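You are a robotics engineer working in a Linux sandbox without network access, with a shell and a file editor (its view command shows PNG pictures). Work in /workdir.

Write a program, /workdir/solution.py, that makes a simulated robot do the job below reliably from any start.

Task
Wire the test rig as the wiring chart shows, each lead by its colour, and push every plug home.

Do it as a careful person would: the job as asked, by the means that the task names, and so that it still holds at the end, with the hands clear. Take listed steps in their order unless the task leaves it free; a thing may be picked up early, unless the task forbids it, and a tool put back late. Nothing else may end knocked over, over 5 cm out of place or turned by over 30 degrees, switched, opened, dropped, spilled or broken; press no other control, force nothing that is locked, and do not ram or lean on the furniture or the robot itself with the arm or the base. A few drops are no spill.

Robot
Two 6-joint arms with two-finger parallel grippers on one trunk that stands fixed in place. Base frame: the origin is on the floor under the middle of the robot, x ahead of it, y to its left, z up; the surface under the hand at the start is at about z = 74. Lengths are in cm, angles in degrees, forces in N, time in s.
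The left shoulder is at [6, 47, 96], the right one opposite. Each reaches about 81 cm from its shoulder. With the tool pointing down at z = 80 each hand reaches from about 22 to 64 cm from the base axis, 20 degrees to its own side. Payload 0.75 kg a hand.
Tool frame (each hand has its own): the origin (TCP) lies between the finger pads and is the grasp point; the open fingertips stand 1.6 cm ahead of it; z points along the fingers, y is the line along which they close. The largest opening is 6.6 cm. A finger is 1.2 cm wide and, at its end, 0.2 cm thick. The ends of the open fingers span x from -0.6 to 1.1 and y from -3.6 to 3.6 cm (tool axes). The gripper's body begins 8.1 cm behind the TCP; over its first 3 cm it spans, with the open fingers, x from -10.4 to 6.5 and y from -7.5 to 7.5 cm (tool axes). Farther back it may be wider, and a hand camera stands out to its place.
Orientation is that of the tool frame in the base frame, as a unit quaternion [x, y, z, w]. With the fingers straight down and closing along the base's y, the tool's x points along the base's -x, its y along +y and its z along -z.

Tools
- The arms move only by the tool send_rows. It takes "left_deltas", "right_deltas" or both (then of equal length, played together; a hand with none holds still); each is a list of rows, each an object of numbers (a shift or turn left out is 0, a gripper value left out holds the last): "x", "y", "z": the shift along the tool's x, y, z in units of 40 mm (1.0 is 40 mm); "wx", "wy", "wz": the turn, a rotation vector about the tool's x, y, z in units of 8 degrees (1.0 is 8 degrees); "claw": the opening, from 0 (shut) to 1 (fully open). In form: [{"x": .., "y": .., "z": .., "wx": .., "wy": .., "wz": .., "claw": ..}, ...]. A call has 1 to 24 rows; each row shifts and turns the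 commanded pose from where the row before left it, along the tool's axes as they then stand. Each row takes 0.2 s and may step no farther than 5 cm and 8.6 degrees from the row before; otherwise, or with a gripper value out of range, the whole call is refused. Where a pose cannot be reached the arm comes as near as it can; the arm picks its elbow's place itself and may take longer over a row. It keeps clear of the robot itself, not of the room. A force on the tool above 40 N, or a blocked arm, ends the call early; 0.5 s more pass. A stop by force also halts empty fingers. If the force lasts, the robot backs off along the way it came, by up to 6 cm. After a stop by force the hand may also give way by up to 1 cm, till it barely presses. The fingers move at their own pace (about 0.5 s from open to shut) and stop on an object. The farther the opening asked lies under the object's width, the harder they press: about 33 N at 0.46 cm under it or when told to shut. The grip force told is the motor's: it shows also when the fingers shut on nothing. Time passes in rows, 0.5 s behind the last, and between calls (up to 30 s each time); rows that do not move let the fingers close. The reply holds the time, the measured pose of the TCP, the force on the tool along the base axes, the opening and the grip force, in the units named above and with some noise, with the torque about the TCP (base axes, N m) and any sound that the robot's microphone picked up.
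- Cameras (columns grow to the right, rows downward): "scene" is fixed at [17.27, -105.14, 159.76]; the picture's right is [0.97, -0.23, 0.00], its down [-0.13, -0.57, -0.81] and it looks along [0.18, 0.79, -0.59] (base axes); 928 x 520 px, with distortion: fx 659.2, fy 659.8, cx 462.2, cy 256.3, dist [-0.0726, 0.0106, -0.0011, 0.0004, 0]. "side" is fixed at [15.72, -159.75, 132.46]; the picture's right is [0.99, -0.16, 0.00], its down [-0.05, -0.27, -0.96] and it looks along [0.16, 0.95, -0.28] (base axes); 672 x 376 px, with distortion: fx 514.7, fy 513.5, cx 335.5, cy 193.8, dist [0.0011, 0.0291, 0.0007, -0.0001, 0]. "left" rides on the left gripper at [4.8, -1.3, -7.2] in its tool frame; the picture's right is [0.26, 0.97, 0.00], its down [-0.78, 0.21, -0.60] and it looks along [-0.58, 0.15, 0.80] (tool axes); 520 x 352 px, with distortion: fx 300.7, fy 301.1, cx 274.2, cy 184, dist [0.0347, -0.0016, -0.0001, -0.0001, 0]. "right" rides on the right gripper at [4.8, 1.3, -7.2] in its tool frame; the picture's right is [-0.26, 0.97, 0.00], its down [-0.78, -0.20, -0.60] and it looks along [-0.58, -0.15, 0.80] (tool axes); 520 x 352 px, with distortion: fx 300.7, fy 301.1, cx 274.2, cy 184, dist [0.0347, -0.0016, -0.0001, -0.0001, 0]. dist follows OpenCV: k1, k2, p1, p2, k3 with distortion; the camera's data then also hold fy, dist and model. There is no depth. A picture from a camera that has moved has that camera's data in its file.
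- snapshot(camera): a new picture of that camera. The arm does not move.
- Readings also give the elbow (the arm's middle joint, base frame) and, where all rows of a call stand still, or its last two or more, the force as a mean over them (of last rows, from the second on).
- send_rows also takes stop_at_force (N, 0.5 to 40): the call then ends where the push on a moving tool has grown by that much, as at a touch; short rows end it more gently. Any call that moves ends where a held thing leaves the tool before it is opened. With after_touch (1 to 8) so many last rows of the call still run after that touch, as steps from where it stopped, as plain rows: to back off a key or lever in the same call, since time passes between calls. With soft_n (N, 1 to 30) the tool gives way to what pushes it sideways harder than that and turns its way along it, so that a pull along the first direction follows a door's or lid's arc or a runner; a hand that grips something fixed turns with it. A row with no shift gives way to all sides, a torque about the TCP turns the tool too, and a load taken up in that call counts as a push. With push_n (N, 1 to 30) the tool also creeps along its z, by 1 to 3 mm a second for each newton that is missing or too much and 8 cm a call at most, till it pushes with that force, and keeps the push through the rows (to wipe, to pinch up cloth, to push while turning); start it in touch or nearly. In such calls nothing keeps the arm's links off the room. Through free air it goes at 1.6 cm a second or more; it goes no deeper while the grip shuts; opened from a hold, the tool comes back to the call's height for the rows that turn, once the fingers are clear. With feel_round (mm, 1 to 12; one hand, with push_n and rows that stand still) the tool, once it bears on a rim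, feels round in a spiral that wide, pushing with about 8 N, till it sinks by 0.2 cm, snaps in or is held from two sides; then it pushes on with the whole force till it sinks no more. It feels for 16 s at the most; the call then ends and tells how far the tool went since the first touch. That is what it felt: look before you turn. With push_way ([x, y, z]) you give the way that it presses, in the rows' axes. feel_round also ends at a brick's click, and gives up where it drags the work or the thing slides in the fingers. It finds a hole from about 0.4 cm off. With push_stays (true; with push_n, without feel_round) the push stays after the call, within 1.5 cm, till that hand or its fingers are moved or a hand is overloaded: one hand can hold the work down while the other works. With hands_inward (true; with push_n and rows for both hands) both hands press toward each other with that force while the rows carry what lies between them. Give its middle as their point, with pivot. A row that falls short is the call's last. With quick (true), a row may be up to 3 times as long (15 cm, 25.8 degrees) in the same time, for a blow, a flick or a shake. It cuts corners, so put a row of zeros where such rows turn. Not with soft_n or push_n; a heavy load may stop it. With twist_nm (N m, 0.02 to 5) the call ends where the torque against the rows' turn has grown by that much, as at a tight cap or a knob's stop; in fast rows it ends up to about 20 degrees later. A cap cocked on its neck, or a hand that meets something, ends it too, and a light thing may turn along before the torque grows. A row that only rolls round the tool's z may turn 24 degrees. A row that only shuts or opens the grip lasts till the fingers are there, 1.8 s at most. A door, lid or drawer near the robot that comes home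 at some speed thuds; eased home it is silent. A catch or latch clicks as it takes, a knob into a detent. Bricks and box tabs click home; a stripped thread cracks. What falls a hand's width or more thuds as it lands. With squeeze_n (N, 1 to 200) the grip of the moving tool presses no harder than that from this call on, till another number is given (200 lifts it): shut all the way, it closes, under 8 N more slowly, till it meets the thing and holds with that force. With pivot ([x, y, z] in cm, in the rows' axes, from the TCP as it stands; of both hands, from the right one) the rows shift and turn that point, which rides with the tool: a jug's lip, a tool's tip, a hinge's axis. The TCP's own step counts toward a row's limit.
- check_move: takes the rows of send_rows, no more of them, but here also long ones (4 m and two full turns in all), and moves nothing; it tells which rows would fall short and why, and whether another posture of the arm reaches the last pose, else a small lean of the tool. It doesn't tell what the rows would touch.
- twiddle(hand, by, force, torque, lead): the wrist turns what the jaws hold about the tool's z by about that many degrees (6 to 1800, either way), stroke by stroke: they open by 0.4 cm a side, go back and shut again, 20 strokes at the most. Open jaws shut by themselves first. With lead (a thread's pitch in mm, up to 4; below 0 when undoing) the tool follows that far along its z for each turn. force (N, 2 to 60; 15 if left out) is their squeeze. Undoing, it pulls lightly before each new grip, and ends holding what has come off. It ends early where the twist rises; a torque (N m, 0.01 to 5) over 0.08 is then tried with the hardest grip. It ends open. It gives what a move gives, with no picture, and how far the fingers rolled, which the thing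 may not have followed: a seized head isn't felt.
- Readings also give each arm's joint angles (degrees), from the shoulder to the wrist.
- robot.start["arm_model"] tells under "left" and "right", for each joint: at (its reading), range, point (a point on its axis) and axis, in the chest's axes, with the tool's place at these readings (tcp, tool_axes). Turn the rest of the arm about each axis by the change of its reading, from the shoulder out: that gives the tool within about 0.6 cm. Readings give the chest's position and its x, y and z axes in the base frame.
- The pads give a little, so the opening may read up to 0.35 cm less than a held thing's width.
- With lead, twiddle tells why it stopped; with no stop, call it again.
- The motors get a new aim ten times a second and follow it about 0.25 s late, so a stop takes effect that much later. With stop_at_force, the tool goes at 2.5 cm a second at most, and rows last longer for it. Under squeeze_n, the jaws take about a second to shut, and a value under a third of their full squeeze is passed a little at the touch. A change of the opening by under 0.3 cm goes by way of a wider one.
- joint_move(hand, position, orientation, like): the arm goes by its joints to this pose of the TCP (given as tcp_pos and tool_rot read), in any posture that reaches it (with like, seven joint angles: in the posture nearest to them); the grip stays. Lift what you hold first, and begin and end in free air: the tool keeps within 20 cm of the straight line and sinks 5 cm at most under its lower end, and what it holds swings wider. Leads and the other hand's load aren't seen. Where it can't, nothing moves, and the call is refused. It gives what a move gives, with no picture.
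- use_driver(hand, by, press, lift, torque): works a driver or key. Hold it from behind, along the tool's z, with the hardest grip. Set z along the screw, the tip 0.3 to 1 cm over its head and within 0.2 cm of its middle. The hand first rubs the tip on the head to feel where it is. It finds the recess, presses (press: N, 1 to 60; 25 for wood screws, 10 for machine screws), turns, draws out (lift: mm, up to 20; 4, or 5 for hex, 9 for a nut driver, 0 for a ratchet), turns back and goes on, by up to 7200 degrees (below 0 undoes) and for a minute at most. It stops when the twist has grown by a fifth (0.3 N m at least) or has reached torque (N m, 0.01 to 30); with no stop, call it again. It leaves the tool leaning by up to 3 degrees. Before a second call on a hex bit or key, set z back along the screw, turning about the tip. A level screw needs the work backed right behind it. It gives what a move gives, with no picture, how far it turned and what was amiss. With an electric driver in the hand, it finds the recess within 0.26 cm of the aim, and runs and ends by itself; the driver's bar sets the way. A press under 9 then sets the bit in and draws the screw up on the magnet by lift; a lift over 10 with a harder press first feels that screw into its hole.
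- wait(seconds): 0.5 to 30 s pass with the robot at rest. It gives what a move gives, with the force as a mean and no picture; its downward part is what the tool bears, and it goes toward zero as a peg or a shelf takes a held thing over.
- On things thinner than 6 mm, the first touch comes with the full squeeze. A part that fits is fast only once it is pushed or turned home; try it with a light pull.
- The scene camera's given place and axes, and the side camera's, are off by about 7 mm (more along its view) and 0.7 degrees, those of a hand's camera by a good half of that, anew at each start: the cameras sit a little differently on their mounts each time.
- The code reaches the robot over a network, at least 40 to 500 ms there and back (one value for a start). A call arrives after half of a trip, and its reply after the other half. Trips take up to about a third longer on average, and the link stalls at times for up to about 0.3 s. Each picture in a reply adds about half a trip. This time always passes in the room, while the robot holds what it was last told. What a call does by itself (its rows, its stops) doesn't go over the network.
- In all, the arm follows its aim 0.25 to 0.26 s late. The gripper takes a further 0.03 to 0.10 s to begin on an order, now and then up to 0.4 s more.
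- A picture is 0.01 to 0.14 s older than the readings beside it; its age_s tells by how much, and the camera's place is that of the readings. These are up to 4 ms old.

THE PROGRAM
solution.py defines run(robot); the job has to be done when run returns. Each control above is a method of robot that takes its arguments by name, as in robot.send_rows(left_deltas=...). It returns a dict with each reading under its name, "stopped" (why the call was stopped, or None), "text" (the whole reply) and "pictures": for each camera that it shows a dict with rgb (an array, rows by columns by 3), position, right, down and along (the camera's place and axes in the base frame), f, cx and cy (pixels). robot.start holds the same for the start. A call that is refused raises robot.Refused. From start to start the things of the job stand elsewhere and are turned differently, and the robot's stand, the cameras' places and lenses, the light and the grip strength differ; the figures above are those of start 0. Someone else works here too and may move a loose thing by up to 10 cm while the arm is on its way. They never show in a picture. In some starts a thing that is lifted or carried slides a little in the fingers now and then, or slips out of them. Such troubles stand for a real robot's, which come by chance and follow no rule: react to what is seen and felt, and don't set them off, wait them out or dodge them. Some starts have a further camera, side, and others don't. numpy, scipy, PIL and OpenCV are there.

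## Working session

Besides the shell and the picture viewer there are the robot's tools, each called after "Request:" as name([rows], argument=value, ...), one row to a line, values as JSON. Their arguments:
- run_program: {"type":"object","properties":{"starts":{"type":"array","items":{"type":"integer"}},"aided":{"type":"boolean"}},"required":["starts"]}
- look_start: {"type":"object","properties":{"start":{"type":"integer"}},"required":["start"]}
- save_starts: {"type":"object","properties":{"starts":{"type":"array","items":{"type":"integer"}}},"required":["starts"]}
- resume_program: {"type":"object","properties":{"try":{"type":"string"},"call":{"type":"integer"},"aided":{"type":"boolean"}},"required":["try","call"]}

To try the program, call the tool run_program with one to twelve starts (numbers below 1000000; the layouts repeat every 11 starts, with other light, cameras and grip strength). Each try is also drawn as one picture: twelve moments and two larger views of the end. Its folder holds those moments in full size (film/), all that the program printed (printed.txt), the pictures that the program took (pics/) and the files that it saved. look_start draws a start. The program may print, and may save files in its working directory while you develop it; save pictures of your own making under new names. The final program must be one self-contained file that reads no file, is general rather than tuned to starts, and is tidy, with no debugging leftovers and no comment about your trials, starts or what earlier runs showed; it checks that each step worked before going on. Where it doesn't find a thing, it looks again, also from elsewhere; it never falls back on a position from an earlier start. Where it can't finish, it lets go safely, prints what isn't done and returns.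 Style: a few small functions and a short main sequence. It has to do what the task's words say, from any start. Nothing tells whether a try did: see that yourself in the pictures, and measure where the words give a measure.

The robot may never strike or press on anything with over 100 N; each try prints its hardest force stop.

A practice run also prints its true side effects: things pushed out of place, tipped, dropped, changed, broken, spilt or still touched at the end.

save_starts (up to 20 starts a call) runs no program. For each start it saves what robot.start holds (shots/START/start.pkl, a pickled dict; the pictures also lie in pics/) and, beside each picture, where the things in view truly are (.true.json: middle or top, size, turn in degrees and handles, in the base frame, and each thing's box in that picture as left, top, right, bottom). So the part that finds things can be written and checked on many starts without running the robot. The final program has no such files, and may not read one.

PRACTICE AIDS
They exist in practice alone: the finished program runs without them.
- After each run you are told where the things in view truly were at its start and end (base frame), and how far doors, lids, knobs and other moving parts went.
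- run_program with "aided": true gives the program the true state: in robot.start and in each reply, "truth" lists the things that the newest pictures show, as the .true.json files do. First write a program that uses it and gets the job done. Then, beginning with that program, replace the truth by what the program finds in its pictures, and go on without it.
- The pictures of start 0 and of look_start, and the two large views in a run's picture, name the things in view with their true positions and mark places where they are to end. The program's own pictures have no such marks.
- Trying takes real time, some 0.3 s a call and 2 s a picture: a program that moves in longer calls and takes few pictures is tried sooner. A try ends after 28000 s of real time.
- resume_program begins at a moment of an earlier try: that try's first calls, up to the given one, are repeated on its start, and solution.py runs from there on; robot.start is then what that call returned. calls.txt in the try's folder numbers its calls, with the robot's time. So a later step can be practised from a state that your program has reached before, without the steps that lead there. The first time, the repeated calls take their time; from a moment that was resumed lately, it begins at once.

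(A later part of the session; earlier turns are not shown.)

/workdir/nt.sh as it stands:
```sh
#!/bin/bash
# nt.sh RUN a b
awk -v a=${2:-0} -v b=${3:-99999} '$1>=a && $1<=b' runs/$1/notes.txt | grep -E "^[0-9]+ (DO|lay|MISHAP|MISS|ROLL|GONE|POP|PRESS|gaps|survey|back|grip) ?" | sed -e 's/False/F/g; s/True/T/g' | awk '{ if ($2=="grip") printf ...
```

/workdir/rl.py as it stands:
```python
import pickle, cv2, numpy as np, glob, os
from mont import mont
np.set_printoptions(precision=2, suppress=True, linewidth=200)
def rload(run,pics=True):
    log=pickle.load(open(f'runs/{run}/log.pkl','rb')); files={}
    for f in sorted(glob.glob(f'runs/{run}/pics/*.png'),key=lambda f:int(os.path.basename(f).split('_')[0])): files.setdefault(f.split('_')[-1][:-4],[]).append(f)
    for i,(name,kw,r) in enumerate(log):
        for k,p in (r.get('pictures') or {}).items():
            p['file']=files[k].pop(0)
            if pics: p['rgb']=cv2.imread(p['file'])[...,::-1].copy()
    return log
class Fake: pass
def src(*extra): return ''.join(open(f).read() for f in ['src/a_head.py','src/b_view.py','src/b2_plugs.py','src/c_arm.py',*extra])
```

```bash
cd /workdir && cat src/d_job.py
```

```text
# ---------------------------------------------------------------- what is known

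CELL = 0.125
CELLS = grid(np.arange(-34, 0, CELL), np.arange(-60, 60, CELL), [0.35]).reshape(round(34 / CELL), -1, 3)


class Job:
    """The wiring, the sockets that are done, and where the loose plugs and the cables were last seen."""

    def __init__(self, robot):
        rig = locate_rig(robot.start["pictures"].values())
        self.arms = [Arm(robot, side, rig) for side in ("left", "right")]
        self.wiring, self.done, self.gaps, self.plugs, self.fresh = {}, set(), {}, [], []
        self.table = np.full((len(COLOURS), *CELLS.shape[:2]), 0.2, np.float32)
        self.setbacks, self.parked, self.last_seen, self.least_quality = Counter(), set(), {}, 0.42
        self.stale, self.layerings, self.errand, self.focus = set(), [], None, None

    def heard(self, sound):
        return sum(arm.sounds[sound] for arm in self.arms)

    def sockets(self, colour):
        return [socket for socket, wanted in self.wiring.items() if wanted == colour]

    def open_sockets(self, colour=None):
        return [socket for socket, wanted in self.wiring.items() if socket not in self.done and colour in (None, wanted)]

    def anchors(self, colour):
        return [seated(socket) for socket in self.sockets(colour) if socket in self.done]

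    def loose(self, colour):
        return sorted((plug for plug in self.plugs if plug.colour == colour), key=lambda plug: -plug.pose[1, 3])

    def twins(self, plug):
        """The pose of the plug at the other end of a loose one's cable, if that is known."""
        return self.anchors(plug.colour) + [other.pose for other in self.loose(plug.colour) if other is not plug]

    def under_way(self):
        """Whether a lead is half laid aside or half wired, with no trouble so far."""
        return self.errand or any(self.anchors(plug.colour) and self.setbacks[plug.colour] < 0.5 for plug in self.plugs)

    def unseen(self):
        """The open sockets of leads that have a plug unaccounted for."""
        return [socket for socket in self.open_sockets()
                if len(self.loose(self.wiring[socket])) < len(self.open_sockets(self.wiring[socket]))]

    def forget(self, plug):
        self.last_seen[plug.colour] = plug.pose
        self.plugs = [other for other in self.plugs if other is not plug]

    def disturb(self):
        """Notes that a hand is about to touch the leads, so that what was measured no longer counts."""
        self.gaps, self.fresh = {}, []

    def shifted(self, colour, y):
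        """Notes that a lead is about to be taken to this y, so that the table on its way has to be seen anew."""
        way = [y, *(each[1, 3] for each in self.anchors(colour) + [plug.pose for plug in self.loose(colour)])]
        self.stale.update(post for post in posts(self) if min(way) - 11 < post.y < max(way) + 11)
        self.table[COLOURS.index(colour)] = 0
        self.layerings = [(pair, point) for pair, point in self.layerings if colour not in pair]

    def park(self, arm):
        if arm not in self.parked:
            berth = tool_pose((-24, 38 * arm.sign, 22))
            arm.travel(berth)
            if arm.flipped:
                arm.unwind(berth)
            self.parked.add(arm)

    def go(self, arm, target, opening=FULL_OPENING):
        """Takes an empty hand somewhere, with the other out of its way."""
        for other in self.arms:
            if other is not arm or arm.flipped:
                self.park(other)
        self.parked.discard(arm)
        arm.travel(target, claw=opening)

    def glance(self, arm):
        """Takes a picture and refines the arm's calibration; gives it whole, and without fingers and seated plugs."""
        picture = arm.picture()
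        picture.maps = colour_maps(arm.past_fingers(picture))
        seats = [carry(seated(socket), plug_hull(socket.kind)) for socket in self.done]
        view = arm.past_fingers(picture).without(np.linalg.inv(picture.pose), seats)
        arm.register(view)
        picture.pose = view.pose
        return picture, view

    def look(self, arm):
        """Notes how the seated plugs sit and where the loose ones lie."""
        picture, view = self.glance(arm)
        shown = shows_well(view, CELLS)
        self.table[:, shown] = colours_in(view, CELLS[shown])
        for socket in list(self.done):
            gap = socket_gap(arm.past_fingers(picture), socket, self.wiring[socket])
            if gap == np.inf:
                print(f"The plug has come out of {socket.name}")
                note("GONE", socket.name)
                self.done.discard(socket)
                self.last_seen[self.wiring[socket]] = seated(socket, 3)
            elif gap is not None:
                self.gaps[socket] = gap
        for colour, kind in {self.wiring[socket]: socket.kind for socket in self.open_sockets()}.items():
            self.remember(view, colour, find_plugs(view, colour, kind, self.least_quality))
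        return view

    def remember(self, view, colour, found):
        kept = [old for old in self.loose(colour) if all(distance(old.pose, new.pose) > 2.2 for new in found)
                and not shows_well(view, carry(old.pose, plug_hull(old.kind))).all()]
        self.last_seen.update((colour, old.pose) for old in self.loose(colour)
                              if all(distance(old.pose, other.pose) > 2.2 for other in found + kept))
        ranked = sorted(found + kept, key=lambda plug: -plug.quality - 0.25 * (plug.view is view))
        self.plugs = [plug for plug in self.plugs if plug.colour != colour] + ranked[:len(self.open_sockets(colour))]

    def colours_at(self, points):
        """How much each point of the table looked like each lead's colour when it was last seen."""
        return np.array([on_map(layer, points) for layer in self.table])


def on_map(layer, points):
    return sample(layer, (points[..., :2] - CELLS[0, 0, :2])[..., ::-1] / CELL)


def plug_hull(kind):
    return np.r_[body_corners(kind), grid([-BODY / 2 - RELIEF], (-0.3, 0.3), (-0.3, 0.3))]


def shows_well(view, points):
    sight = view.pose[:3, 3] - points
    return view.sees(view.project(points)) & (np.hypot(sight[..., 0], sight[..., 1]) < 1.1 * sight[..., 2])


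def colours_in(view, points):
    pixels = view.project(points)
    return np.array([sample(view.maps[colour], pixels) for colour in (*HUES, "surely white")])


def follow(job, colour, start, taken=None, steps=41):
    """The smooth path behind a plug that shows most of its colour, also past gaps, and how well it does.

    A path has x, y and heading every half cm. What another path has taken counts as a gap.
    """
    own, bends = COLOURS.index(colour), np.linspace(-24, 24, 9)
    paths, scores = np.array([[(*carry(start, (-1.8, 0, 0))[:2], heading(start))]]), np.zeros(1)
    best = 0, paths[0]
    for _ in range(steps):
        paths, turns = paths.repeat(len(bends), 0), np.tile(bends, len(paths))
        ways = np.radians(paths[:, -1, 2] + turns)
        ends = paths[:, -1] + np.c_[-0.5 * np.cos(ways), -0.5 * np.sin(ways), turns]
        shown = job.colours_at(ends)
        free = 1 if taken is None else np.linalg.norm(ends[:, None, :2] - taken[:, :2], axis=2).min(1) > 0.5
        scores = scores.repeat(len(bends)) + np.maximum(shown[own] * free, 0.25 * shown.max(0)) - 0.28 - (turns / 30) ** 2
        order = np.argsort(-scores)
        unlike = np.unique((ends[order] // (0.2, 0.2, 9)) @ (1e6, 1e3, 1), return_index=True)[1]
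        kept = order[np.sort(unlike)[:80]]
        paths, scores = np.concatenate([paths[kept], ends[kept, None]], 1), scores[kept]
        best = max(best, (scores[0], paths[0]), key=lambda each: each[0])
    return best


def cable_path(job, plug):
    """The path of a plug's cable; where its twin's would take the same way, the one that loses less by it yields."""
    score, path = follow(job, plug.colour, plug.pose)
    for twin in job.twins(plug):
        twin_score, twin_path = follow(job, plug.colour, twin)
        lesser_score, other_path = follow(job, plug.colour, plug.pose, twin_path)
        if twin_score + lesser_score > score + follow(job, plug.colour, twin, path)[0]:
            return other_path
    return path


def trace_cable(job, plug):
    """A plug's cable, as the length from the plug's middle, its frame and any lead that covers it there."""
    own, path, trail = COLOURS.index(plug.colour), cable_path(job, plug), []
    for count, (x, y, _) in enumerate(path[1:], 1):
        frame = shift(x, y) @ turn("z", path[count:count + 2, 2].mean())
        here, *beside = job.colours_at(carry(frame, grid([0], (0, -0.8, 0.8), [0]))).T
        if count > 3 and min(side[own] for side in beside) > 0.6:
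            break
        trail.append((1.8 + count / 2, frame, COLOURS[here.argmax()] if here.max() > 0.5 > here[own] else None))
    return trail


# ---------------------------------------------------------------- getting to know the place

def calibrate(job, arm):
    """Lets a hand learn its errors from its own fingers and from the rig's sockets."""
    for lean in (0, 8, -8):
        arm.forget()
        pictures = []
        for x, y, z, yaw, tilt in ((-16, 15, 12, -10, 20), (-13, 21, 9, -10, 28), (-16, 28, 12, 10, 12), (-13, 34, 9, 10, 16)):
            job.go(arm, tool_pose((x, y * arm.sign, z), yaw, tilt + lean))
            pictures.append(arm.picture())
        mounted = arm.learn_mount(pictures)
        if sum(arm.register(arm.past_fingers(picture)) for picture in pictures) >= 3 and mounted:
            return
    raise Mishap(f"the {arm.side} hand's camera doesn't make out the rig")


def read_chart(job):
    """Reads the colour for each socket from the chart, from more places until it makes sense."""
    votes = {socket: Counter() for socket in SOCKETS}
    for arm in reversed(job.arms):
        for yaw in (-15, 0, -30):
            job.go(arm, tool_pose((-16, 6 * arm.sign, 24), yaw * arm.sign, 66))
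            for socket, colour in zip(SOCKETS, symbol_colours(arm.past_fingers(arm.picture()))):
                votes[socket].update([colour] if colour else [])
            wiring = {socket: max(tally, key=tally.get) for socket, tally in votes.items() if tally}
            pairs = Counter((colour, socket.kind) for socket, colour in wiring.items())
            note("chart", list(wiring.values()))
            if len(wiring) == len(SOCKETS) and set(pairs.values()) == {2} and len(pairs) == len(set(wiring.values())):
                return wiring
    raise Mishap("the wiring chart can't be read")


Post = namedtuple("Post", "arm x y tilt")


def posts(job):
    """The places from which the hands look over the table."""
    rows = ((-26, (2, 17, 32, 46), -12), (-14, (44, 25, 7), 0))
    return [Post(arm, x, y * arm.sign, tilt) for arm in job.arms[::-1] for x, ys, tilt in rows for y in ys]


def survey(job, places, turned=0):
    for post in sorted(places, key=lambda post: post.arm in job.parked):
        job.stale.discard(post)
        job.go(post.arm, tool_pose((post.x, post.y, 18), turned - 10 * post.arm.sign, post.tilt))
        job.look(post.arm)
    note("survey", " ".join("%s(%.0f,%.0f,%d)" % (p.colour[:2], *p.pose[:2, 3], heading(p.pose)) + "?" * int(p.quality < 0.6) for p in job.plugs), "missing", len(job.unseen()))


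def search(job):
    """Has a quick look for plugs that have gone missing, where they are likeliest."""
    likely = [job.last_seen.get(job.wiring[socket], seated(socket, 5)) for socket in job.unseen()]
    for post in sorted(posts(job), key=lambda post: min(distance(shift(post.x + 5, post.y), place) for place in likely)
                       + 12 * (post.arm in job.parked))[:2]:
        if job.unseen():
            survey(job, [post])


# ---------------------------------------------------------------- grips

# A grip's place along the lead, the tool's lean, and whether the hand faces the plug's nose.
Grip = namedtuple("Grip", "along tilt facing")
TILTS = (21, 17, 26, 12, 31, 35, 39, 42)
HOVER, SPARE, BENCH_END = 4.0, 1.1, 60.0
UNDER_PLUG = np.concatenate([grid(along, (-half, 0, half), np.arange(0.3, 3.9, 0.5))
                             for along, half in ((np.arange(-BODY, 0, 0.5), 0.8), ((-3.3, -3.8), 0.35))])
HAND = np.array([(x, y * np.interp(x, (-10.4, -2.5, 2.5, 6.5), (2.5, 7.5, 7.5, 3.5)), -8.1)
                 for x, y in grid(np.linspace(-10.4, 6.5, 14), np.linspace(-1, 1, 9))])
WRIST = grid([0], (-3, 3), [-20])


def on_cable(grip):
    return grip.along < -BODY / 2


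def thickness(kind, along):
    return CABLE_WIDTH + 0.2 if along < -BODY / 2 else MAKES[kind].width


def footing(plug):
    """The frame of a plug's underside; one that lies nearly flat is taken to lie on the table."""
    x, y, z = plug.pose[:3, 3] - (0, 0, MAKES[plug.kind].height / 2)
    if z < 0.3 and abs(dip(plug.pose)) < 7:
        return shift(x, y) @ turn("z", heading(plug.pose))
    middle = shift(*plug.pose[:3, 3]) @ turn("z", heading(plug.pose)) @ turn("y", dip(plug.pose))
    return shift(z=max(0.2 - z, 0)) @ middle @ shift(z=-MAKES[plug.kind].height / 2)


def grasp_pose(foot, grip, above=0.0):
    """The tool's pose with the fingertips on both sides of a lead, just over its underside."""
    sine, cosine = np.sin(np.radians(grip.tilt)), np.cos(np.radians(grip.tilt))
    height = TIP_Z * cosine + TIP_BACK * sine + (0.0 if on_cable(grip) else 0.22)
    stance = shift(z=above) @ foot @ shift(grip.along) @ turn("z", 180 * grip.facing)
    return stance @ tool_pose((0.3 * cosine - 1.45 * sine, 0, height), 0, grip.tilt)


def usual_hold(kind, grip):
    """A plug's pose in the tool's frame after an exact grasp."""
    return np.linalg.solve(grasp_pose(np.eye(4), grip), shift(z=MAKES[kind].height / 2))


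def within_fingers(tool, opening, points):
    """Whether any of these points lies in a finger or between the two."""
    x, y, z = carry(np.linalg.inv(tool), points).T
    front, back = finger_corners(opening, 1, TIP_Z - z)
    return ((z < TIP_Z) & (x > front[0] - 0.2) & (x < back[0] + 0.2) & (abs(y) < back[1] + 0.2)).any()


def overhung(sockets, points):
    """How likely these points are to lie under the plugs of these sockets, or under the start of their cables."""
    x, y = points[:, :2].T
    under = [abs(y - socket.y) < np.interp(x, (-8, -4), (2.0, 0.9)) for socket in sockets]
    return np.mean(np.any(under, axis=0) * np.interp(x, (-10, -5), (0, 1)))


def fits(job, arm, tool, opening, twist=80):
    """Whether the arm reaches a pose, with its hand clear of the table, the devices and the plugs in them."""
    x, y, z = carry(tool, np.concatenate([HAND, WRIST, *finger_solids(opening)])).T
    for _, middle, width, height, _, _ in DEVICES:
        if ((x > -0.15) & (abs(y - middle) < width / 2 + 1) & (z < height + 1.4)).any():
            return False
    for socket in job.done:
        if abs(socket.y - tool[1, 3]) < 8 and within_fingers(tool, opening, UNDER_PLUG + (0, socket.y, 0)):
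            return False
    on_bench = z.min() > -0.2 and y.max() < BENCH_END and x.min() > arm.shoulder[0] + 13
    return on_bench and abs(heading(tool @ turn("y", 180))) < 150 and arm.margin(tool, twist) > 3


def can_grasp(job, arm, foot, kind, grip):
    return all(fits(job, arm, grasp_pose(foot, grip, above), thickness(kind, grip.along) + SPARE) for above in (0, HOVER))


def can_insert(job, arm, socket, hold):
    return arm.sign * socket.y > -13 and fits(job, arm, seated(socket, -0.2) @ np.linalg.inv(hold), MAKES[socket.kind].width)


def nearer_first(job, y):
    return sorted(job.arms, key=lambda arm: -arm.sign * y)


def direct_grip(job, foot, socket, along):
    """An arm and a grip that can take a plug from this place right into the socket, or None."""
    for droop, tilt, arm in product((8, 0), TILTS, nearer_first(job, foot[1, 3] + socket.y)):
        grip = Grip(along, tilt, False)
        if (all(can_insert(job, arm, socket, usual_hold(socket.kind, grip) @ turn("y", -pitch)) for pitch in {droop, 0})
                and can_grasp(job, arm, foot, socket.kind, grip)):
            return arm, grip
    return None


def any_grip(job, foot, kind, along, places=None):
    """An arm and a grip that can pick a lead up, and lay it down in one of these places if any are given; or None."""
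    tilts = (2, 10, 18, 26) if along < -BODY / 2 else (16, 8, 26, 34)
    for facing, tilt, arm in product((False, True), tilts, nearer_first(job, foot[1, 3])):
        grip = Grip(along, tilt, facing)
        if all(any(can_grasp(job, arm, each, kind, grip) for each in choice) for choice in ([foot], places) if choice):
            return arm, grip
    return None


def strays(job, plug, points, views):
    """For each colour, which of these points show it, other than on the plug itself and as far as the views agree."""
    least = np.array([0.4 if colour == "white" else 0.6 for colour in COLOURS])[:, None]
    shown = np.where(views[0].sees(views[0].project(points)), colours_in(views[0], points), job.colours_at(points)) > least
    for view in views[1:]:
        shown[:len(HUES)] &= (colours_in(view, points)[:len(HUES)] > 0.3) | ~view.sees(view.project(points))
    into_plug = np.linalg.inv(plug.pose)
    eye, points = carry(into_plug, views[0].pose[:3, 3]), carry(into_plug, points)
    shown[COLOURS.index(plug.colour)] &= beside_body(points, eye, plug.kind, 0.2)
    shown[-1] &= beside_body(points - (1.5, 0, 0), eye - (1.5, 0, 0), plug.kind, 0) | (points[:, 0] < 0.6)
    return shown


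def crowding(job, plug, foot, along, views):
    """For each lead, how much of it is in the way where the fingers come down, and between them."""
    make, loose = MAKES[plug.kind], along < -BODY / 2
    side = (CABLE_WIDTH if loose else make.width) / 2
    landing = grid(along + np.linspace(-0.66, 0.66, 5), np.outer((1, -1), side + np.array([0.25, 0.5, 0.8])), (0.2, 1.1, 2.0))
    if loose:
        between = grid(along + np.arange(-pull_back(along) - 1, 1.3, 0.4), (-0.3, 0.3), (0.3, 1.3))
    else:
        between = grid(along + np.linspace(-0.7, 0.7, 5), side * np.array([-0.7, 0, 0.7]), make.height + np.array([0.2, 1.0]))
    shown = strays(job, plug, carry(foot, np.r_[landing, between]), views)
    own = shown[COLOURS.index(plug.colour)]
    own &= np.r_[(abs(landing[:, 1]) > 0.65) & (landing[:, 2] < 0.5 + (not loose)), np.zeros(len(between), bool)]
    weights = np.r_[np.where(abs(landing[:, 1]) > side + 0.7, 0.3, 1), np.ones(len(between))]
    top = carry(foot, grid(along + np.linspace(-0.6, 0.6, 5), side * np.array([-0.5, 0, 0.5]), [make.height]))
    hidden = 0 if loose or plug.colour == "white" else (colours_in(views[0], top)[COLOURS.index(plug.colour)] < 0.25).sum()
    itself = weights @ own + 0.7 * hidden + 6 * crossed(job, plug, foot, along, views[0])
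    return shown @ weights + itself * (np.array(COLOURS) == plug.colour)


def crossed(job, plug, foot, along, view):
    """Whether the lead's own other half runs across it near this place."""
    side = thickness(plug.kind, along) / 2 + 0.5
    flanks = grid((-side, side), along + np.arange(-2.6, 2.7, 0.2), [0.3])[:, [1, 0, 2]]
    return strays(job, plug, carry(foot, flanks), [view])[COLOURS.index(plug.colour)].reshape(2, -1).any(1).all()


def blocked(job, plug, foot, along):
    """Whether a finger would come down on another loose plug."""
    side = (CABLE_WIDTH if along < -BODY / 2 else MAKES[plug.kind].width) / 2 + SPARE / 2 + 0.15
    tips = carry(foot, grid(along + np.array([-0.5, 0, 0.5]), (-side, side), [0.6]))
    return any((abs(carry(np.linalg.inv(other.pose), tips)) < body_corners(other.kind).max(0) + (0.1, 0.1, 1)).all(1).any()
               for other in job.plugs if other is not plug)


def nose_covered(job, plug):
    points = carry(plug.pose, grid(np.arange(0.4, BODY / 2 + MAKES[plug.kind].nose, 0.25), (-0.95, -0.3, 0.3, 0.95), (0.6, 1.4)))
    return strays(job, plug, points, [plug.view]).any(0).sum() > 2 or overhung(job.done, points) > 0.1


def pull_back(along):
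    """How far a cable that is gripped there is drawn back before it is lifted."""
    return min(1 - along, 6.0)


def lift_height(along):
    return 2.5 - 0.6 * along
```

```bash
cd /workdir && cat src/e_lie.py src/e_plan.py
```

```text
# ---------------------------------------------------------------- how the leads lie

# Places on the table for a plug, the best first; the point about which its cable swings, and how far it may get from that.
Goal = namedtuple("Goal", "places pivot slack")
# Two leads that cross, and how far along the line of each that is.
Crossing = namedtuple("Crossing", "upper lower indices")
STRETCH = 33.0


def course(job, colour):
    """The line of a lead on the table, from its left loose plug's nose to its right one's."""
    halves = [np.array([carry(plug.pose, (along, 0, 0))[:2] for along in np.arange(1.7, -2, -0.5)]
                       + [frame[:2, 3] for _, frame, _ in trace_cable(job, plug)]) for plug in job.loose(colour)]
    return np.concatenate([halves[0], *(half[::-1] for half in halves[1:])])


def courses(job):
    return {colour: course(job, colour) for colour in COLOURS if job.loose(colour)}


def meetings(first, second):
    """The pairs of indices at which two lines cross, leaving out the second one's long gaps."""
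    def area(one, other):
        return one[..., 0] * other[..., 1] - one[..., 1] * other[..., 0]

    steps, others, apart = np.diff(first, axis=0)[:, None], np.diff(second, axis=0), second[:-1] - first[:-1, None]
    shares = np.array([area(apart, others), area(apart, steps)]) / (area(steps, others) + 1e-12)
    return np.argwhere(((shares >= 0) & (shares < 1)).all(0) & (np.linalg.norm(others, axis=1) < 6))


def unbroken(job, colour, line, index, reach):
    """How surely a lead shows without a gap within reach of this step of its line (0 to 1)."""
    way = unit(line[min(index + 3, len(line) - 1)] - line[max(index - 2, 0)])
    patch = line[index] + grid(np.arange(-reach, reach + 0.45, 0.1), np.linspace(-0.7, 0.7, 15)) @ (way, (-way[1], way[0]))
    reached = np.ones(15, np.float32)
    for row in on_map(job.table[COLOURS.index(colour)], patch).reshape(-1, 15):
        reached = np.minimum(row, cv2.dilate(reached, np.ones(3, np.uint8)).ravel())
    return reached.max()


def layering(job, lines, indices):
    """Two leads that cross at these steps of their lines, the upper one first; None if that has never shown."""
    pair, point = tuple(indices), np.mean([lines[colour][index] for colour, index in indices.items()], axis=0)
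    for reach in (1.2, 0.6):
        first, second = (unbroken(job, colour, lines[colour], index, reach) for colour, index in indices.items())
        if abs(first - second) > 0.3:
            job.layerings.append((pair if first > second else pair[::-1], point))
            break
    return next((seen for seen, place in job.layerings[::-1] if {*seen} == {*pair} and np.linalg.norm(place - point) < 1.2), None)


def without_bights(passes):
    """The crossings of two woven leads, less any two that go when one lead slips off the other sideways."""
    for one, other in combinations(passes, 2):
        apart = any(between(each.indices[colour], one.indices[colour], other.indices[colour]) for each in passes for colour in one.indices)
        if one.upper == other.upper and not apart and any(each.upper != one.upper for each in passes):
            return without_bights([each for each in passes if each not in (one, other)])
    return passes


def crossings(job, lines):
    """Where one lead passes over another, and the points where it isn't clear which of two does."""
    clear, unclear = [], []
    for pair in combinations(lines, 2):
        passes = []
        for indices in meetings(*map(lines.get, pair)):
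            order = layering(job, lines, dict(zip(pair, indices)))
            if order:
                passes.append(Crossing(*order, dict(zip(pair, indices))))
            else:
                unclear.append(lines[pair[0]][indices[0]])
        clear += without_bights(passes)
    return clear, unclear


def tangle(covers):
    """How many leads and crossings (pairs of upper and lower lead) remain when top and bottom leads are taken away in turn."""
    uppers, lowers = ({pair[side] for pair in covers} for side in (0, 1))
    inner = [(upper, lower) for upper, lower in covers if upper in lowers and lower in uppers]
    return len(inner) + len(uppers) if len(inner) == len(covers) else tangle(inner)


def clutter(job, plug, places):
    """How much of other leads there is around each of these places for a plug."""
    shown, itself = job.table.copy(), [plug.pose @ shift(along) for along in np.arange(-2, 2.6, 0.5)]
    for frame in itself + [frame for _, frame, _ in trace_cable(job, plug)]:
        shown[COLOURS.index(plug.colour), np.linalg.norm(CELLS[..., :2] - frame[:2, 3], axis=2) < 1.0] = 0
    around = np.r_[grid(np.arange(-2.5, 3.1, 0.5), np.arange(-2.25, 2.3, 0.5), [0]), grid(np.arange(-6, -2.9, 0.5), (-0.5, 0.5), [0])]
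    return on_map(cv2.blur(shown.max(0), (3, 3)), around @ places[:, :3, :3].transpose(0, 2, 1) + places[:, None, :3, 3]).mean(1)


def shadowing(spots, sockets):
    """The harm that plugs in these sockets do to a loose one that lies close before them (0 to 1)."""
    lanes = [np.interp(abs(spots[..., 1] - socket.y), (2.2, 4.2), (1, 0)) for socket in sockets]
    return np.interp(spots[..., 0], (-14, -7), (0, 1)) * np.max([0 * spots[..., 0], *lanes], axis=0)


def fold(job, plug, end, lines, passes):
    """The cost and the goal for undoing a tangle with one end of a lead, which swings about where it first lies under."""
    colour, line = plug.colour, lines[plug.colour][::-1 if end else 1]
    along = [(len(line) - 2 - each.indices[colour] if end else each.indices[colour]) if colour in each.indices else np.inf for each in passes]
    pin = min((index for index, each in zip(along, passes) if each.lower == colour), default=0)
    before, kept = tangle([each[:2] for each in passes]), [each[:2] for index, each in zip(along, passes) if index >= pin]
    if tangle(kept) == before:
        return np.inf, None

    def rate(place):
        laid = np.array([line[pin - 2], carry(place, (2, 0, 0))[:2]])
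        met = [other for other, rest in {**lines, colour: line[pin:]}.items() for _ in meetings(laid, rest)]
        gain = before - tangle(kept + [(colour, other) for other in met if other != colour])
        return 0.7 * len(met) + 2 * met.count(colour) + 0.01 * abs(heading(place)) + (10 / gain if gain > 0 else 99)

    length = np.linalg.norm(np.diff(line[3:pin + 1], axis=0), axis=1).sum()
    places = np.array([shift(*line[pin]) @ turn("z", yaw) @ shift(share * length) for yaw, share in grid(np.arange(-60, 61, 2), (0.9, 1, 1.1))])
    costs = [*map(rate, places)] + 20 * clutter(job, plug, places) + 2.4 * shadowing(places[:, :2, 3], job.done)
    costs += 99 * ((places[:, 0, 3] > -4) | (abs(places[:, 1, 3]) > 51))
    best = [places[index] for index in np.argsort(costs)[:8] if costs[index] < costs.min() + 1]
    return costs.min() + 0.05 * length + 3 * job.setbacks[colour, "folded"], Goal(best, shift(*line[pin]), 0.85 * length)


def unweaving(job, lines, passes):
    """The plugs that can be laid so as to part leads that are hooked into each other, the best first."""
    ways = [(*fold(job, plug, end, lines, passes), plug) for colour in lines for end, plug in enumerate(job.loose(colour))]
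    note("folds", " ".join("%s(%.0f,%.0f)>(%.0f,%.0f,%.0f) %.1f" % (p.colour[:2], *p.pose[:2, 3], *g.places[0][:2, 3], heading(g.places[0]), c) for c, g, p in ways if g), quiet=not any(g for c, g, p in ways))
    return [(plug, goal) for cost, goal, plug in sorted(ways, key=lambda way: way[0]) if cost < 16]


def catch_up(job):
    """Looks again wherever loose leads may have been disturbed, and closely at crossings that aren't clear."""
    ys = [plug.pose[1, 3] for plug in job.plugs]
    survey(job, [post for post in posts(job) if post in job.stale and any(abs(post.y - y) < 12 for y in ys)])
    for x, y in crossings(job, courses(job))[1][:4]:
        if not job.setbacks["unclear", x // 3, y // 3]:
            job.setbacks["unclear", x // 3, y // 3] += 1
            note("unclear", x, y)
            look_down(job, nearer_first(job, y)[0], shift(x + 2, y))


# ---------------------------------------------------------------- the order of work

# Where a lead's left and right plug lie, in y alone.
Lie = namedtuple("Lie", "colour left right")
ROOM = 5.5


def nearness(gap):
    return min(max((ROOM - gap) / 3, 0), 1)


def middle(lie):
    return (lie.left + lie.right) / 2


def between(y, first, second):
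    return (y - first) * (y - second) < 0


def relayed(divide, start, end, leeway):
    """Whether a plug has to change hands between these places in y, since its way crosses the divide of their reach."""
    return between(divide, start, end) and abs(start - divide) > 4 and abs(end - divide) > leeway


def tug(span):
    """The harm in taking a lead's plug this far from its loose twin, which gets dragged along."""
    return 0.5 * max(span - STRETCH, 0)


class Outlook:
    """A rough model of the table that finds an order of wiring and laying aside in which no plug gets buried.

    Costs count in moves of one plug. A state is the set of the loose leads' lies.
    """

    def __init__(self, job, lines, passes):
        self.job, self.divide = job, np.mean([arm.shoulder[1] for arm in job.arms])
        self.loops = {colour: Lie(colour, *(socket.y for socket in job.sockets(colour))) for colour in set(job.wiring.values())}
        self.start = frozenset(Lie(colour, *(job.loose(colour)[end].pose[1, 3] for end in (0, -1))) for colour in lines)
        self.spread = {colour: (line[:, 1].max(), line[:, 1].min()) for colour, line in lines.items()}
        self.covers = Counter(each[:2] for each in passes)
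        self.passing, self.conflict, self.fetching, self.promise = map(cache, (self.passing, self.conflict, self.fetching, self.promise))

    def relays(self, starts, ends, leeway):
        return 1.5 * sum(relayed(self.divide, start, end, leeway) for start, end in zip(starts, ends))

    def passing(self, lie, target, other):
        """The harm that a lead does to another loose one by being taken to this y, from under it or over it."""
        left, right = self.spread[lie.colour]
        covers = 2 * (other.left > right - 1 and other.right < left + 1)
        covers = (self.covers[other.colour, lie.colour] if other in self.start else covers) * (lie in self.start)
        across = any(between(y, end, target) for y in other[1:] for end in lie[1:])
        return 1.5 + 4.5 * (across or covers % 2) if covers else 0.5 * across

    def conflict(self, lie, other):
        """The harm that wiring a lead does to another that is still loose."""
        loop = self.loops[lie.colour]
        burial = sum(nearness(max(y - loop.left, loop.right - y)) for y in other[1:])
        return 4 * burial + self.passing(lie, middle(loop), other)

    def fetching(self, lie):
        """The cost of wiring a lead from afar, where one plug may drag the other or the two change sides."""
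        loop = self.loops[lie.colour]
        straight, crossed = max(lie.left - loop.right, loop.left - lie.right), max(lie.left - loop.left, loop.right - lie.right)
        return 0.02 * straight + min(tug(straight) + self.relays(lie[1:], loop[1:], 7),
                                     0.8 + tug(crossed) + self.relays(lie[1:], loop[:0:-1], 7))

    def shifts(self, lie, others, wired):
        """The clear places that a lead can be laid in, each with the cost of that."""
        edges = {y for each in (*others, *self.loops.values()) for y in each[1:]}
        lefts, rights = {round(y - ROOM) for y in edges} | {51}, {round(y + ROOM) for y in edges} | {-55}
        pairs = ({(y, y - ROOM) for y in lefts} | {(y + ROOM, y) for y in rights}
                 | {(y, lie.right) for y in lefts} | {(lie.left, y) for y in rights})
        for left, right in pairs:
            if not (left < 52 and right > -56 and 4 < left - right < 9) or max(abs(left - lie.left), abs(right - lie.right)) < 2:
                continue
            cost = sum(3 * nearness(max(right - other.left, other.right - left)) for other in (*others, *wired))
            if cost < 1.5:
                new, ways = Lie(lie.colour, left, right), (abs(left - lie.left), abs(right - lie.right))
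                cost += sum(1 + 0.02 * way for way in ways if way) + self.relays(lie[1:], new[1:], 4)
                cost += tug(max(left - lie.right, lie.left - right))
                cost += sum(self.passing(lie, middle(new), other) for other in others)
                cost += sum(0.5 * between(middle(loop), middle(lie), middle(new)) for loop in wired)
                yield cost + 0.7 * self.job.setbacks[lie.colour, "moved"], new

    def steps(self, state):
        """What can be done next: its cost, the lead, and its new lie unless it gets wired."""
        loose = {lie.colour for lie in state}
        wired = [loop for colour, loop in self.loops.items()
                 if self.job.anchors(colour) or colour in self.spread.keys() - loose]
        for lie in state:
            others, own = state - {lie}, middle(self.loops[lie.colour])
            cost = sum(0.5 * between(middle(loop), middle(lie), own) for loop in wired)
            yield cost + self.fetching(lie) + sum(self.conflict(lie, other) for other in others), lie, None
            if lie.left > lie.right and lie in self.start:
                yield from ((cost, lie, new) for cost, new in self.shifts(lie, others, wired))

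    def promise(self, state):
        """A guess at the cost that is still to come."""
        return (sum(map(self.fetching, state))
                + sum(min(self.conflict(one, other), self.conflict(other, one), 4) for one, other in combinations(state, 2)))

    def first_step(self, eagerness, reluctance):
        """The lead to go on with and its new lie, by a beam search.

        Some leads cost less as the very first step, and some more as long as no other has been wired.
        """
        def bias(history, colour):
            return reluctance[colour] * all(new for _, new in history) - eagerness[colour] * (not history)

        beam, best = [(0, self.start, ())], (np.inf, ())
        while beam:
            reached = [(spent + cost + bias(history, lie.colour), state - {lie} | {new} - {None}, (*history, (lie, new)))
                       for spent, state, history in beam for cost, lie, new in self.steps(state)]
            best = min([best] + [each[::2] for each in reached if not each[1]], key=lambda each: each[0])
            unlike = {}
            for each in sorted(reached, key=lambda each: each[0] + self.promise(each[1])):
                if each[0] < best[0] and len(unlike) < 120:
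                    unlike.setdefault(frozenset((lie.colour, lie in self.start or middle(lie) // 5) for lie in each[1]), each)
            beam = unlike.values()
        note("order", best[0], " ".join(a.colour[:2] + ("(%.0f/%.0f>%.0f/%.0f)" % (*a[1:], *b[1:]) if b else "") for a, b in best[1]))
        self.best = best  # dev
        return best[1][0]

# ---------------------------------------------------------------- planning

# A clean grip takes no other cable along; a direct one takes the plug right into its socket.
# A plan with a goal only lays the plug there, out of another lead's way.
Plan = namedtuple("Plan", "cost plug socket foot arm grip clean direct goal errand", defaults=[None])
# The moves that remain to lay a lead aside, each an end and its y, and how many more tries that is worth.
Errand = namedtuple("Errand", "colour moves patience")


def bound_for(socket, goal):
    return goal.places[0][1, 3] if goal else socket.y


def hooking(job, plug, strands, target):
    """The harm in taking a plug to this y over the cables of these sockets, when its own cable lies under them."""
    left, right = job.sockets(plug.colour)
    beyond = [abs(target - strand.y) for strand in strands if between(strand.y, plug.pose[1, 3], target)]
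    return 0.1 * max(beyond, default=0) * (1 + (left.y - right.y) / 15)


def rate_hold(job, plug, views, foot, along):
    """The cost of gripping a lead at this place, and whether that would take no other cable along."""
    cage = grid(along + np.array([-1.2, -0.3, 0.6]), np.array([-0.5, 0, 0.5]) * (thickness(plug.kind, along) + SPARE), [0])
    cost = job.setbacks[plug.colour, round(along / 3)] + 3 * blocked(job, plug, foot, along)
    cost += 6 * overhung(job.done, carry(foot, cage))
    crowds = crowding(job, plug, foot, along, views)
    crowd, fixed = crowds.sum(), sum(each for each, colour in zip(crowds, COLOURS) if job.anchors(colour))
    cost += 6 * crowd / (crowd + 5) if along < -BODY / 2 else min(0.3 * crowd, 0.6 + 0.04 * crowd) + np.interp(fixed, (3, 12), (0, 1))
    return cost, crowd < 2.5 + 2 * job.setbacks[plug.colour]


def holds_to_try(job, plug, views, target):
    """Places to grip a plug or its cable, each with its cost and whether it is clean, the cheapest first."""
    trail, anchors = trace_cable(job, plug), job.anchors(plug.colour)
    places = [(extra, footing(plug), along) for along, extra in ((-0.4, 0), (-0.8, 0.3), (0.1, 0.3), (0.5, 0.7))]
    places += [(2.4 + 0.06 * length, frame @ shift(length), -length) for length, frame, _ in trail[2:-3] if length < 17
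               and all(10 < distance(shift(z=lift_height(-length)) @ frame, anchor) < CABLE_LENGTH - length for anchor in anchors)]
    holds = []
    for extra, foot, along in places:
        covers = {cover for length, _, cover in trail if length > -along} - {None}
        extra += sum(hooking(job, plug, set(job.sockets(cover)) & job.done, target) for cover in covers)
        cost, clean = rate_hold(job, plug, views, foot, along)
        holds.append((cost + extra, along, foot, clean))
    return sorted(holds, key=lambda hold: hold[0])


def plan_for(job, plug, views, socket, goal):
    """The best way to get a plug to its socket, or out of the way to a goal on the table; None if there is none."""
    best = None
    for cost, along, foot, clean in holds_to_try(job, plug, views, bound_for(socket, goal)):
        if best and cost > best.cost:
            break
        by_body, direct = along > -BODY / 2, None
        if clean and by_body:
            direct = any_grip(job, foot, plug.kind, along, goal.places) if goal else direct_grip(job, foot, socket, along)
        way = direct or any_grip(job, foot, plug.kind, along)
        cost += 0.8 * (by_body and not direct)
        if way and (not best or cost < best.cost):
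            best = Plan(cost, plug, socket, foot, *way, clean, bool(direct), goal)
    return best


def plan_wiring(job, colour):
    """The plan for the plug of a lead that should go in first: it neither passes over its twin, nor drags or covers it."""
    divide, plans = np.mean([arm.shoulder[1] for arm in job.arms]), []

    def harm(plug, socket):
        y = plug.pose[1, 3]
        cost = 0.01 * abs(socket.y - y) + relayed(divide, y, socket.y, 7)
        for twin, last in zip((each.pose for each in job.loose(colour) if each is not plug), set(job.sockets(colour)) - {socket}):
            cost += 4 * between(twin[1, 3], y, socket.y) + 2.4 * shadowing(twin[:2, 3], [socket]) + tug(abs(twin[1, 3] - socket.y))
            cost += 0.8 * ((y - twin[1, 3]) * (socket.y - last.y) < 0) + 1.5 * relayed(divide, twin[1, 3], last.y, 7)
        return cost

    for plug in job.loose(colour):
        plans.append(plan_for(job, plug, [plug.view], min(job.open_sockets(colour), key=lambda socket: harm(plug, socket)), None))
    return min(filter(None, plans), key=lambda plan: harm(plan.plug, plan.socket) + 0.6 * plan.cost, default=None)


def plan_laying(job, plug, goal):
    return plan_for(job, plug, [plug.view], job.open_sockets(plug.colour)[0], goal)


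def errand_for(lie, new):
    """The moves that lay a lead anew, the leading plug's first."""
    moves = [(end, y) for end, (y, old) in enumerate(zip(new[1:], lie[1:])) if abs(y - old) > 1]
    return Errand(lie.colour, moves if middle(new) > middle(lie) else moves[::-1], 6)


def plan_errand(job, errand):
    ends, (end, y) = job.loose(errand.colour), errand.moves[0]
    if len(ends) < 2:
        return None
    x, yaw = grid((-7, -10, -13), (0, -25, 25)).T
    places = np.array([shift(back, y) @ turn("z", angle) for back, angle in zip(x, yaw)])
    costs = 25 * clutter(job, ends[end], places) - 0.1 * x + 0.03 * abs(yaw) + 2.4 * shadowing(places[:, :2, 3], job.done)
    plan = plan_laying(job, ends[end], Goal(list(places[costs.argsort()]), ends[1 - end].pose, STRETCH))
    return plan and plan._replace(errand=errand)


def plans(job):
    """What to go on with, the best first: leads are unwoven and laid aside, so that wiring one buries no other."""
    if job.errand:
        yield plan_errand(job, job.errand)
    lines = courses(job)
    passes, _ = crossings(job, lines)
    note("over", " ".join("%s>%s@%.0f,%.0f" % (e.upper[:2], e.lower[:2], *lines[e.upper][e.indices[e.upper]]) for e in passes), "unclear", len(_))
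    if not job.under_way():
        folds = (plan_laying(job, plug, goal) for plug, goal in unweaving(job, lines, passes))
        yield from (plan for plan in folds if plan and plan.direct)
    outlook = Outlook(job, lines, passes)
    eagerness = {colour: 1.5 * len(job.anchors(colour)) + 0.5 * (colour == job.focus) for colour in lines}
    reluctance = {colour: job.setbacks[colour] for colour in lines}
    for _ in lines:
        lie, new = outlook.first_step(eagerness, reluctance)
        yield plan_errand(job, errand_for(lie, new)) if new else plan_wiring(job, lie.colour)
        reluctance[lie.colour] += 100
    yield from (plan_wiring(job, colour) for colour in lines)


def best_plan(job):
    plan = next(filter(None, plans(job)), None)
    job.focus = plan and plan.plug.colour
    return plan


def tipped_pose(job, plan, place, roll):
    """The tool's pose that tips a held plug so far over at this place, or None if the arm can't."""
    axis = shift(z=MAKES[plan.plug.kind].height / 2)
    tool = grasp_pose(place @ axis @ turn("x", roll) @ np.linalg.inv(axis), plan.grip, 1.1)
    return tool if fits(job, plan.arm, tool, plan.arm.opening + 1.4, twist=105) else None


def free_place(job, plan, start, reach, roll):
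    """A clear place within reach of start to lay a held lead's plug down, if possible one that leads on to its socket."""
    plug, grip = plan.plug, plan.grip
    yaws = [yaw for yaw in range(-60, 61, 20) if abs(yaw - heading(start)) < 100]
    yaws += [heading(start) - np.sign(heading(start)) * turned for turned in (0, 45, 90)]
    x, y, yaw = grid(np.arange(-21, -5.9, 1.5), np.arange(-48, 52, 1.5), yaws).T
    places = np.array([shift(*spot[:2]) @ turn("z", spot[2]) for spot in zip(x, y, yaw)])
    held, tail = (((np.linalg.inv(start) @ places @ shift(along))[:, :2, 3] - (along, 0)) for along in (grip.along, grip.along - 10))
    moved = np.linalg.norm(held, axis=1)
    costs = 25 * clutter(job, plug, places) + 0.07 * moved + 0.3 * np.maximum(3 - moved, 0) + 0.025 * abs(y - bound_for(plan.socket, plan.goal))
    costs += 0.03 * np.linalg.norm(tail, axis=1) + 0.08 * np.maximum(-tail[:, 0], 0) + 0.003 * abs(yaw)
    costs += 2.4 * shadowing(places[:, :2, 3], job.done) + 0.4 * held[:, 0] * (grip.along < -9)
    best = (np.inf, start)
    for index in [index for index in np.argsort(costs) if moved[index] < reach][:1500]:
        place, cost = places[index], costs[index]
        if cost > best[0]:
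            break
        lifted = shift(z=lift_height(grip.along)) @ place @ shift(grip.along)
        if (all(distance(lifted, anchor) < CABLE_LENGTH - 5 + grip.along for anchor in job.anchors(plug.colour))
                and (not roll or tipped_pose(job, plan, place, roll) is not None) and can_grasp(job, plan.arm, place, plug.kind, grip)):
            sprung = place @ turn("z", np.clip(heading(start) - heading(place), -40, 40))
            onward = all(any_grip(job, foot, plug.kind, -0.4, plan.goal.places) if plan.goal else direct_grip(job, foot, plan.socket, -0.4)
                         for foot in (shift(1.5, side) @ each for each in (sprung, place) for side in (-2, 2)))
            best = min(best, (cost + 0.25 * reach * (not onward), place), key=lambda each: each[0])
    return best[1]
```

```bash
cd /workdir && ./nt.sh 028_start112 951 1400 | cut -c1-220 | head -90
```

```text
951 DO left (-0.40 21 F) T T 0.66 orange [-19.4   21.82   0.65] -94.96 -1.08 28.65 g1.18
976 DO left (-3.30 2 F) T F 3.00 orange [-7.19 41.7   1.1 ] -6.59 -13.66 40.16 g0.20 back
983 lay [-11.31  41.98] 8.55 [-7.5 40.5] 0.00
992 DO left (-0.40 21 F) T T 0.00 orange [-8.78 40.62  2.35] 5.14 24.84 40.16 g0.00
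997 MISHAP the fingers shut on nothing
1007 DO left (-3.30 2 F) T F 3.40 orange [-7.97 40.92  1.04] 2.36 -17.51 40.16 g0.14 back
1013 lay [-11.85  40.58] 14.19 [-9.  40.5] 0.00
1026 survey or(-9,41,12) missing 3
1032 DO left (-4.80 2 F) T F 3.49 orange [-9.12 40.92  1.05] 7.78 -14.93 40.16 g0.18 back
1038 lay [-14.72  39.31] 40.91 [-12.   40.5] 40.91
1051 survey or(-12,40,32)? missing 3
1055 DO left (-0.40 21 F) T T 0.30 orange [-11.92  40.3    0.68] 25.89 -0.33 40.16 g1.62
1060 lay [-11.46  40.35] 26.23 [-9. 42.] 20.00
1073 survey or(-9,42,28)? missing 3
1077 DO left (-7.80 2 F) T F 3.67 orange [-8.96 42.01  0.65] 25.79 -0.01 40.16 g0.12 back
1083 lay [-14.91  39.21] 93.91 [-18.   40.5] 93.91
1096 survey or(-16,40,64)? missing 3
1100 DO left (-0.40 21 F) T T 0.35 orange [-16.53  39.87   1.26] 63.76 -3.72 40.16 g1.70
1105 lay [-16.68  39.72] 63.71 [-13.5  40.5] 40.00
1118 survey or(-13,41,41)? missing 3
1122 DO left (-0.40 21 F) T T 0.75 orange [-13.24  40.6    1.18] 40.29 -2.62 40.16 g1.69
1127 lay [-13.46  40.61] 39.87 [-10.5  40.5] 20.00
1140 survey or(-10,41,27)? missing 3
1144 DO left (-0.40 12 F) T T 1.15 orange [-10.31  40.69   1.04] 21.92 -13.58 40.16 g1.69
1149 lay [-10.44  40.76] 21.64 [-7.5 40.5] 0.00
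1162 survey or(-8,41,12) missing 3
1166 DO left (-0.40 21 F) T T 1.55 orange [-7.82 40.5   1.98] 7.41 29.72 40.16 g0.00
1171 MISHAP the fingers shut on nothing
1175 survey  missing 4
1204 survey or(-7,41,11)? ye(-23,-38,176) missing 2
1204 survey or(-7,41,11)? ye(-23,-38,176) missing 2
1210 DO right (-3.30 2 T) T F 2.60 yellow [-23.56 -37.94   1.06] 180.00 9.26 -28.61 g0.53 back
1217 lay [-19.01 -37.91] -178.32 [-12.  -40.5] -88.32
1230 survey or(-7,41,11)? ye(-12,-40,-101) missing 2
1234 DO right (-0.40 21 F) T T 0.90 yellow [-12.26 -39.55   1.03] -102.48 8.72 -28.61 g1.55
1241 lay [ -5.36 -28.71] -0.32 [ -6.  -31.5] -20.00
1252 survey or(-7,41,11)? ye(-6,-32,-30) missing 2
1256 DO right (-0.40 21 F) T T 0.70 yellow [ -6.22 -31.43   0.83] -29.83 -2.23 -28.61 g1.44
1261 lay [ -6.46 -31.41] -29.97 [ -7.5 -28.5] 0.00
1272 survey or(-7,41,11)? ye(-7,-28,-9) missing 2
1276 DO right (-0.40 21 F) T T 1.10 yellow [ -7.3  -28.37   0.63] -11.72 -0.66 -28.61 g1.07
1296 survey or(-7,41,11)? missing 2
1301 DO left (-0.40 21 F) T T 2.75 orange [-8.29 40.43  2.19] 9.27 30.90 40.16 g0.00
1306 MISHAP the fingers shut on nothing
1310 survey or(-7,41,4)? missing 2
1314 DO left (-3.30 2 F) T F 3.80 orange [-7.87 40.79  0.65] 12.90 0.13 40.16 g0.18 back
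1320 lay [-12.08  39.88] 21.65 [-9.  40.5] 20.00
1333 survey or(-8,41,20)? missing 2
1337 DO left (-4.80 2 F) T F 3.89 orange [-8.45 40.47  0.65] 16.48 -0.04 40.16 g0.21 back
1343 lay [-13.7   38.49] 39.10 [-10.5  40.5] 39.10
1356 survey or(-11,40,33)? missing 2
1360 DO left (-0.40 17 F) T T 0.99 orange [-10.91  40.12   1.09] 26.38 -10.58 40.16 g1.66
1365 lay [-10.5   39.84] 26.12 [-7.5 40.5] 20.00
1378 survey or(-7,41,25)? missing 2
1382 DO left (-0.40 21 F) T T 1.39 orange [-7.94 40.42  1.71] 20.61 16.95 40.16 g0.00
1387 MISHAP the fingers shut on nothing
1391 survey or(-8,41,24)? missing 2
1395 DO left (-0.40 21 F) T T 2.59 orange [-7.63 41.14  0.69] 20.38 -0.08 40.16 g1.68
1400 lay [-7.79 41.22] 20.55 [-6.  43.5] 20.00
```

```bash
cd /workdir && python sg.py 3 0.9 112:976,992,1055,1100,1166,1360 2>&1 | tail -3; cat sg.py; ls runs/028_start112 | head -20
```

```text
"""python sg.py cols scale RUN:i,... : raw last snapshot at or before each call, upright"""
import sys,glob
from rl import *
ims=[]
for a in sys.argv[3:]:
    run,ii=a.split(':'); run=run if '_' in run else sorted(glob.glob(f'runs/*_start{run}'))[-1][5:]; log=rload(run,False)
    for i in map(int,ii.split(',')):
        while log[i][0]!='snapshot': i-=1
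        im=cv2.imread(list(log[i][2]['pictures'].values())[0]['file'])[::-1,::-1].copy()
        cv2.putText(im,f'{run.split("start")[1]}:{i}',(4,22),0,0.8,(0,255,255),2); ims.append(im)
mont(ims,'v/a.png',int(sys.argv[1]),float(sys.argv[2]))
calls.txt
film
film.png
log.pkl
notes.txt
pics
printed.txt
solution.py
views.pkl
```

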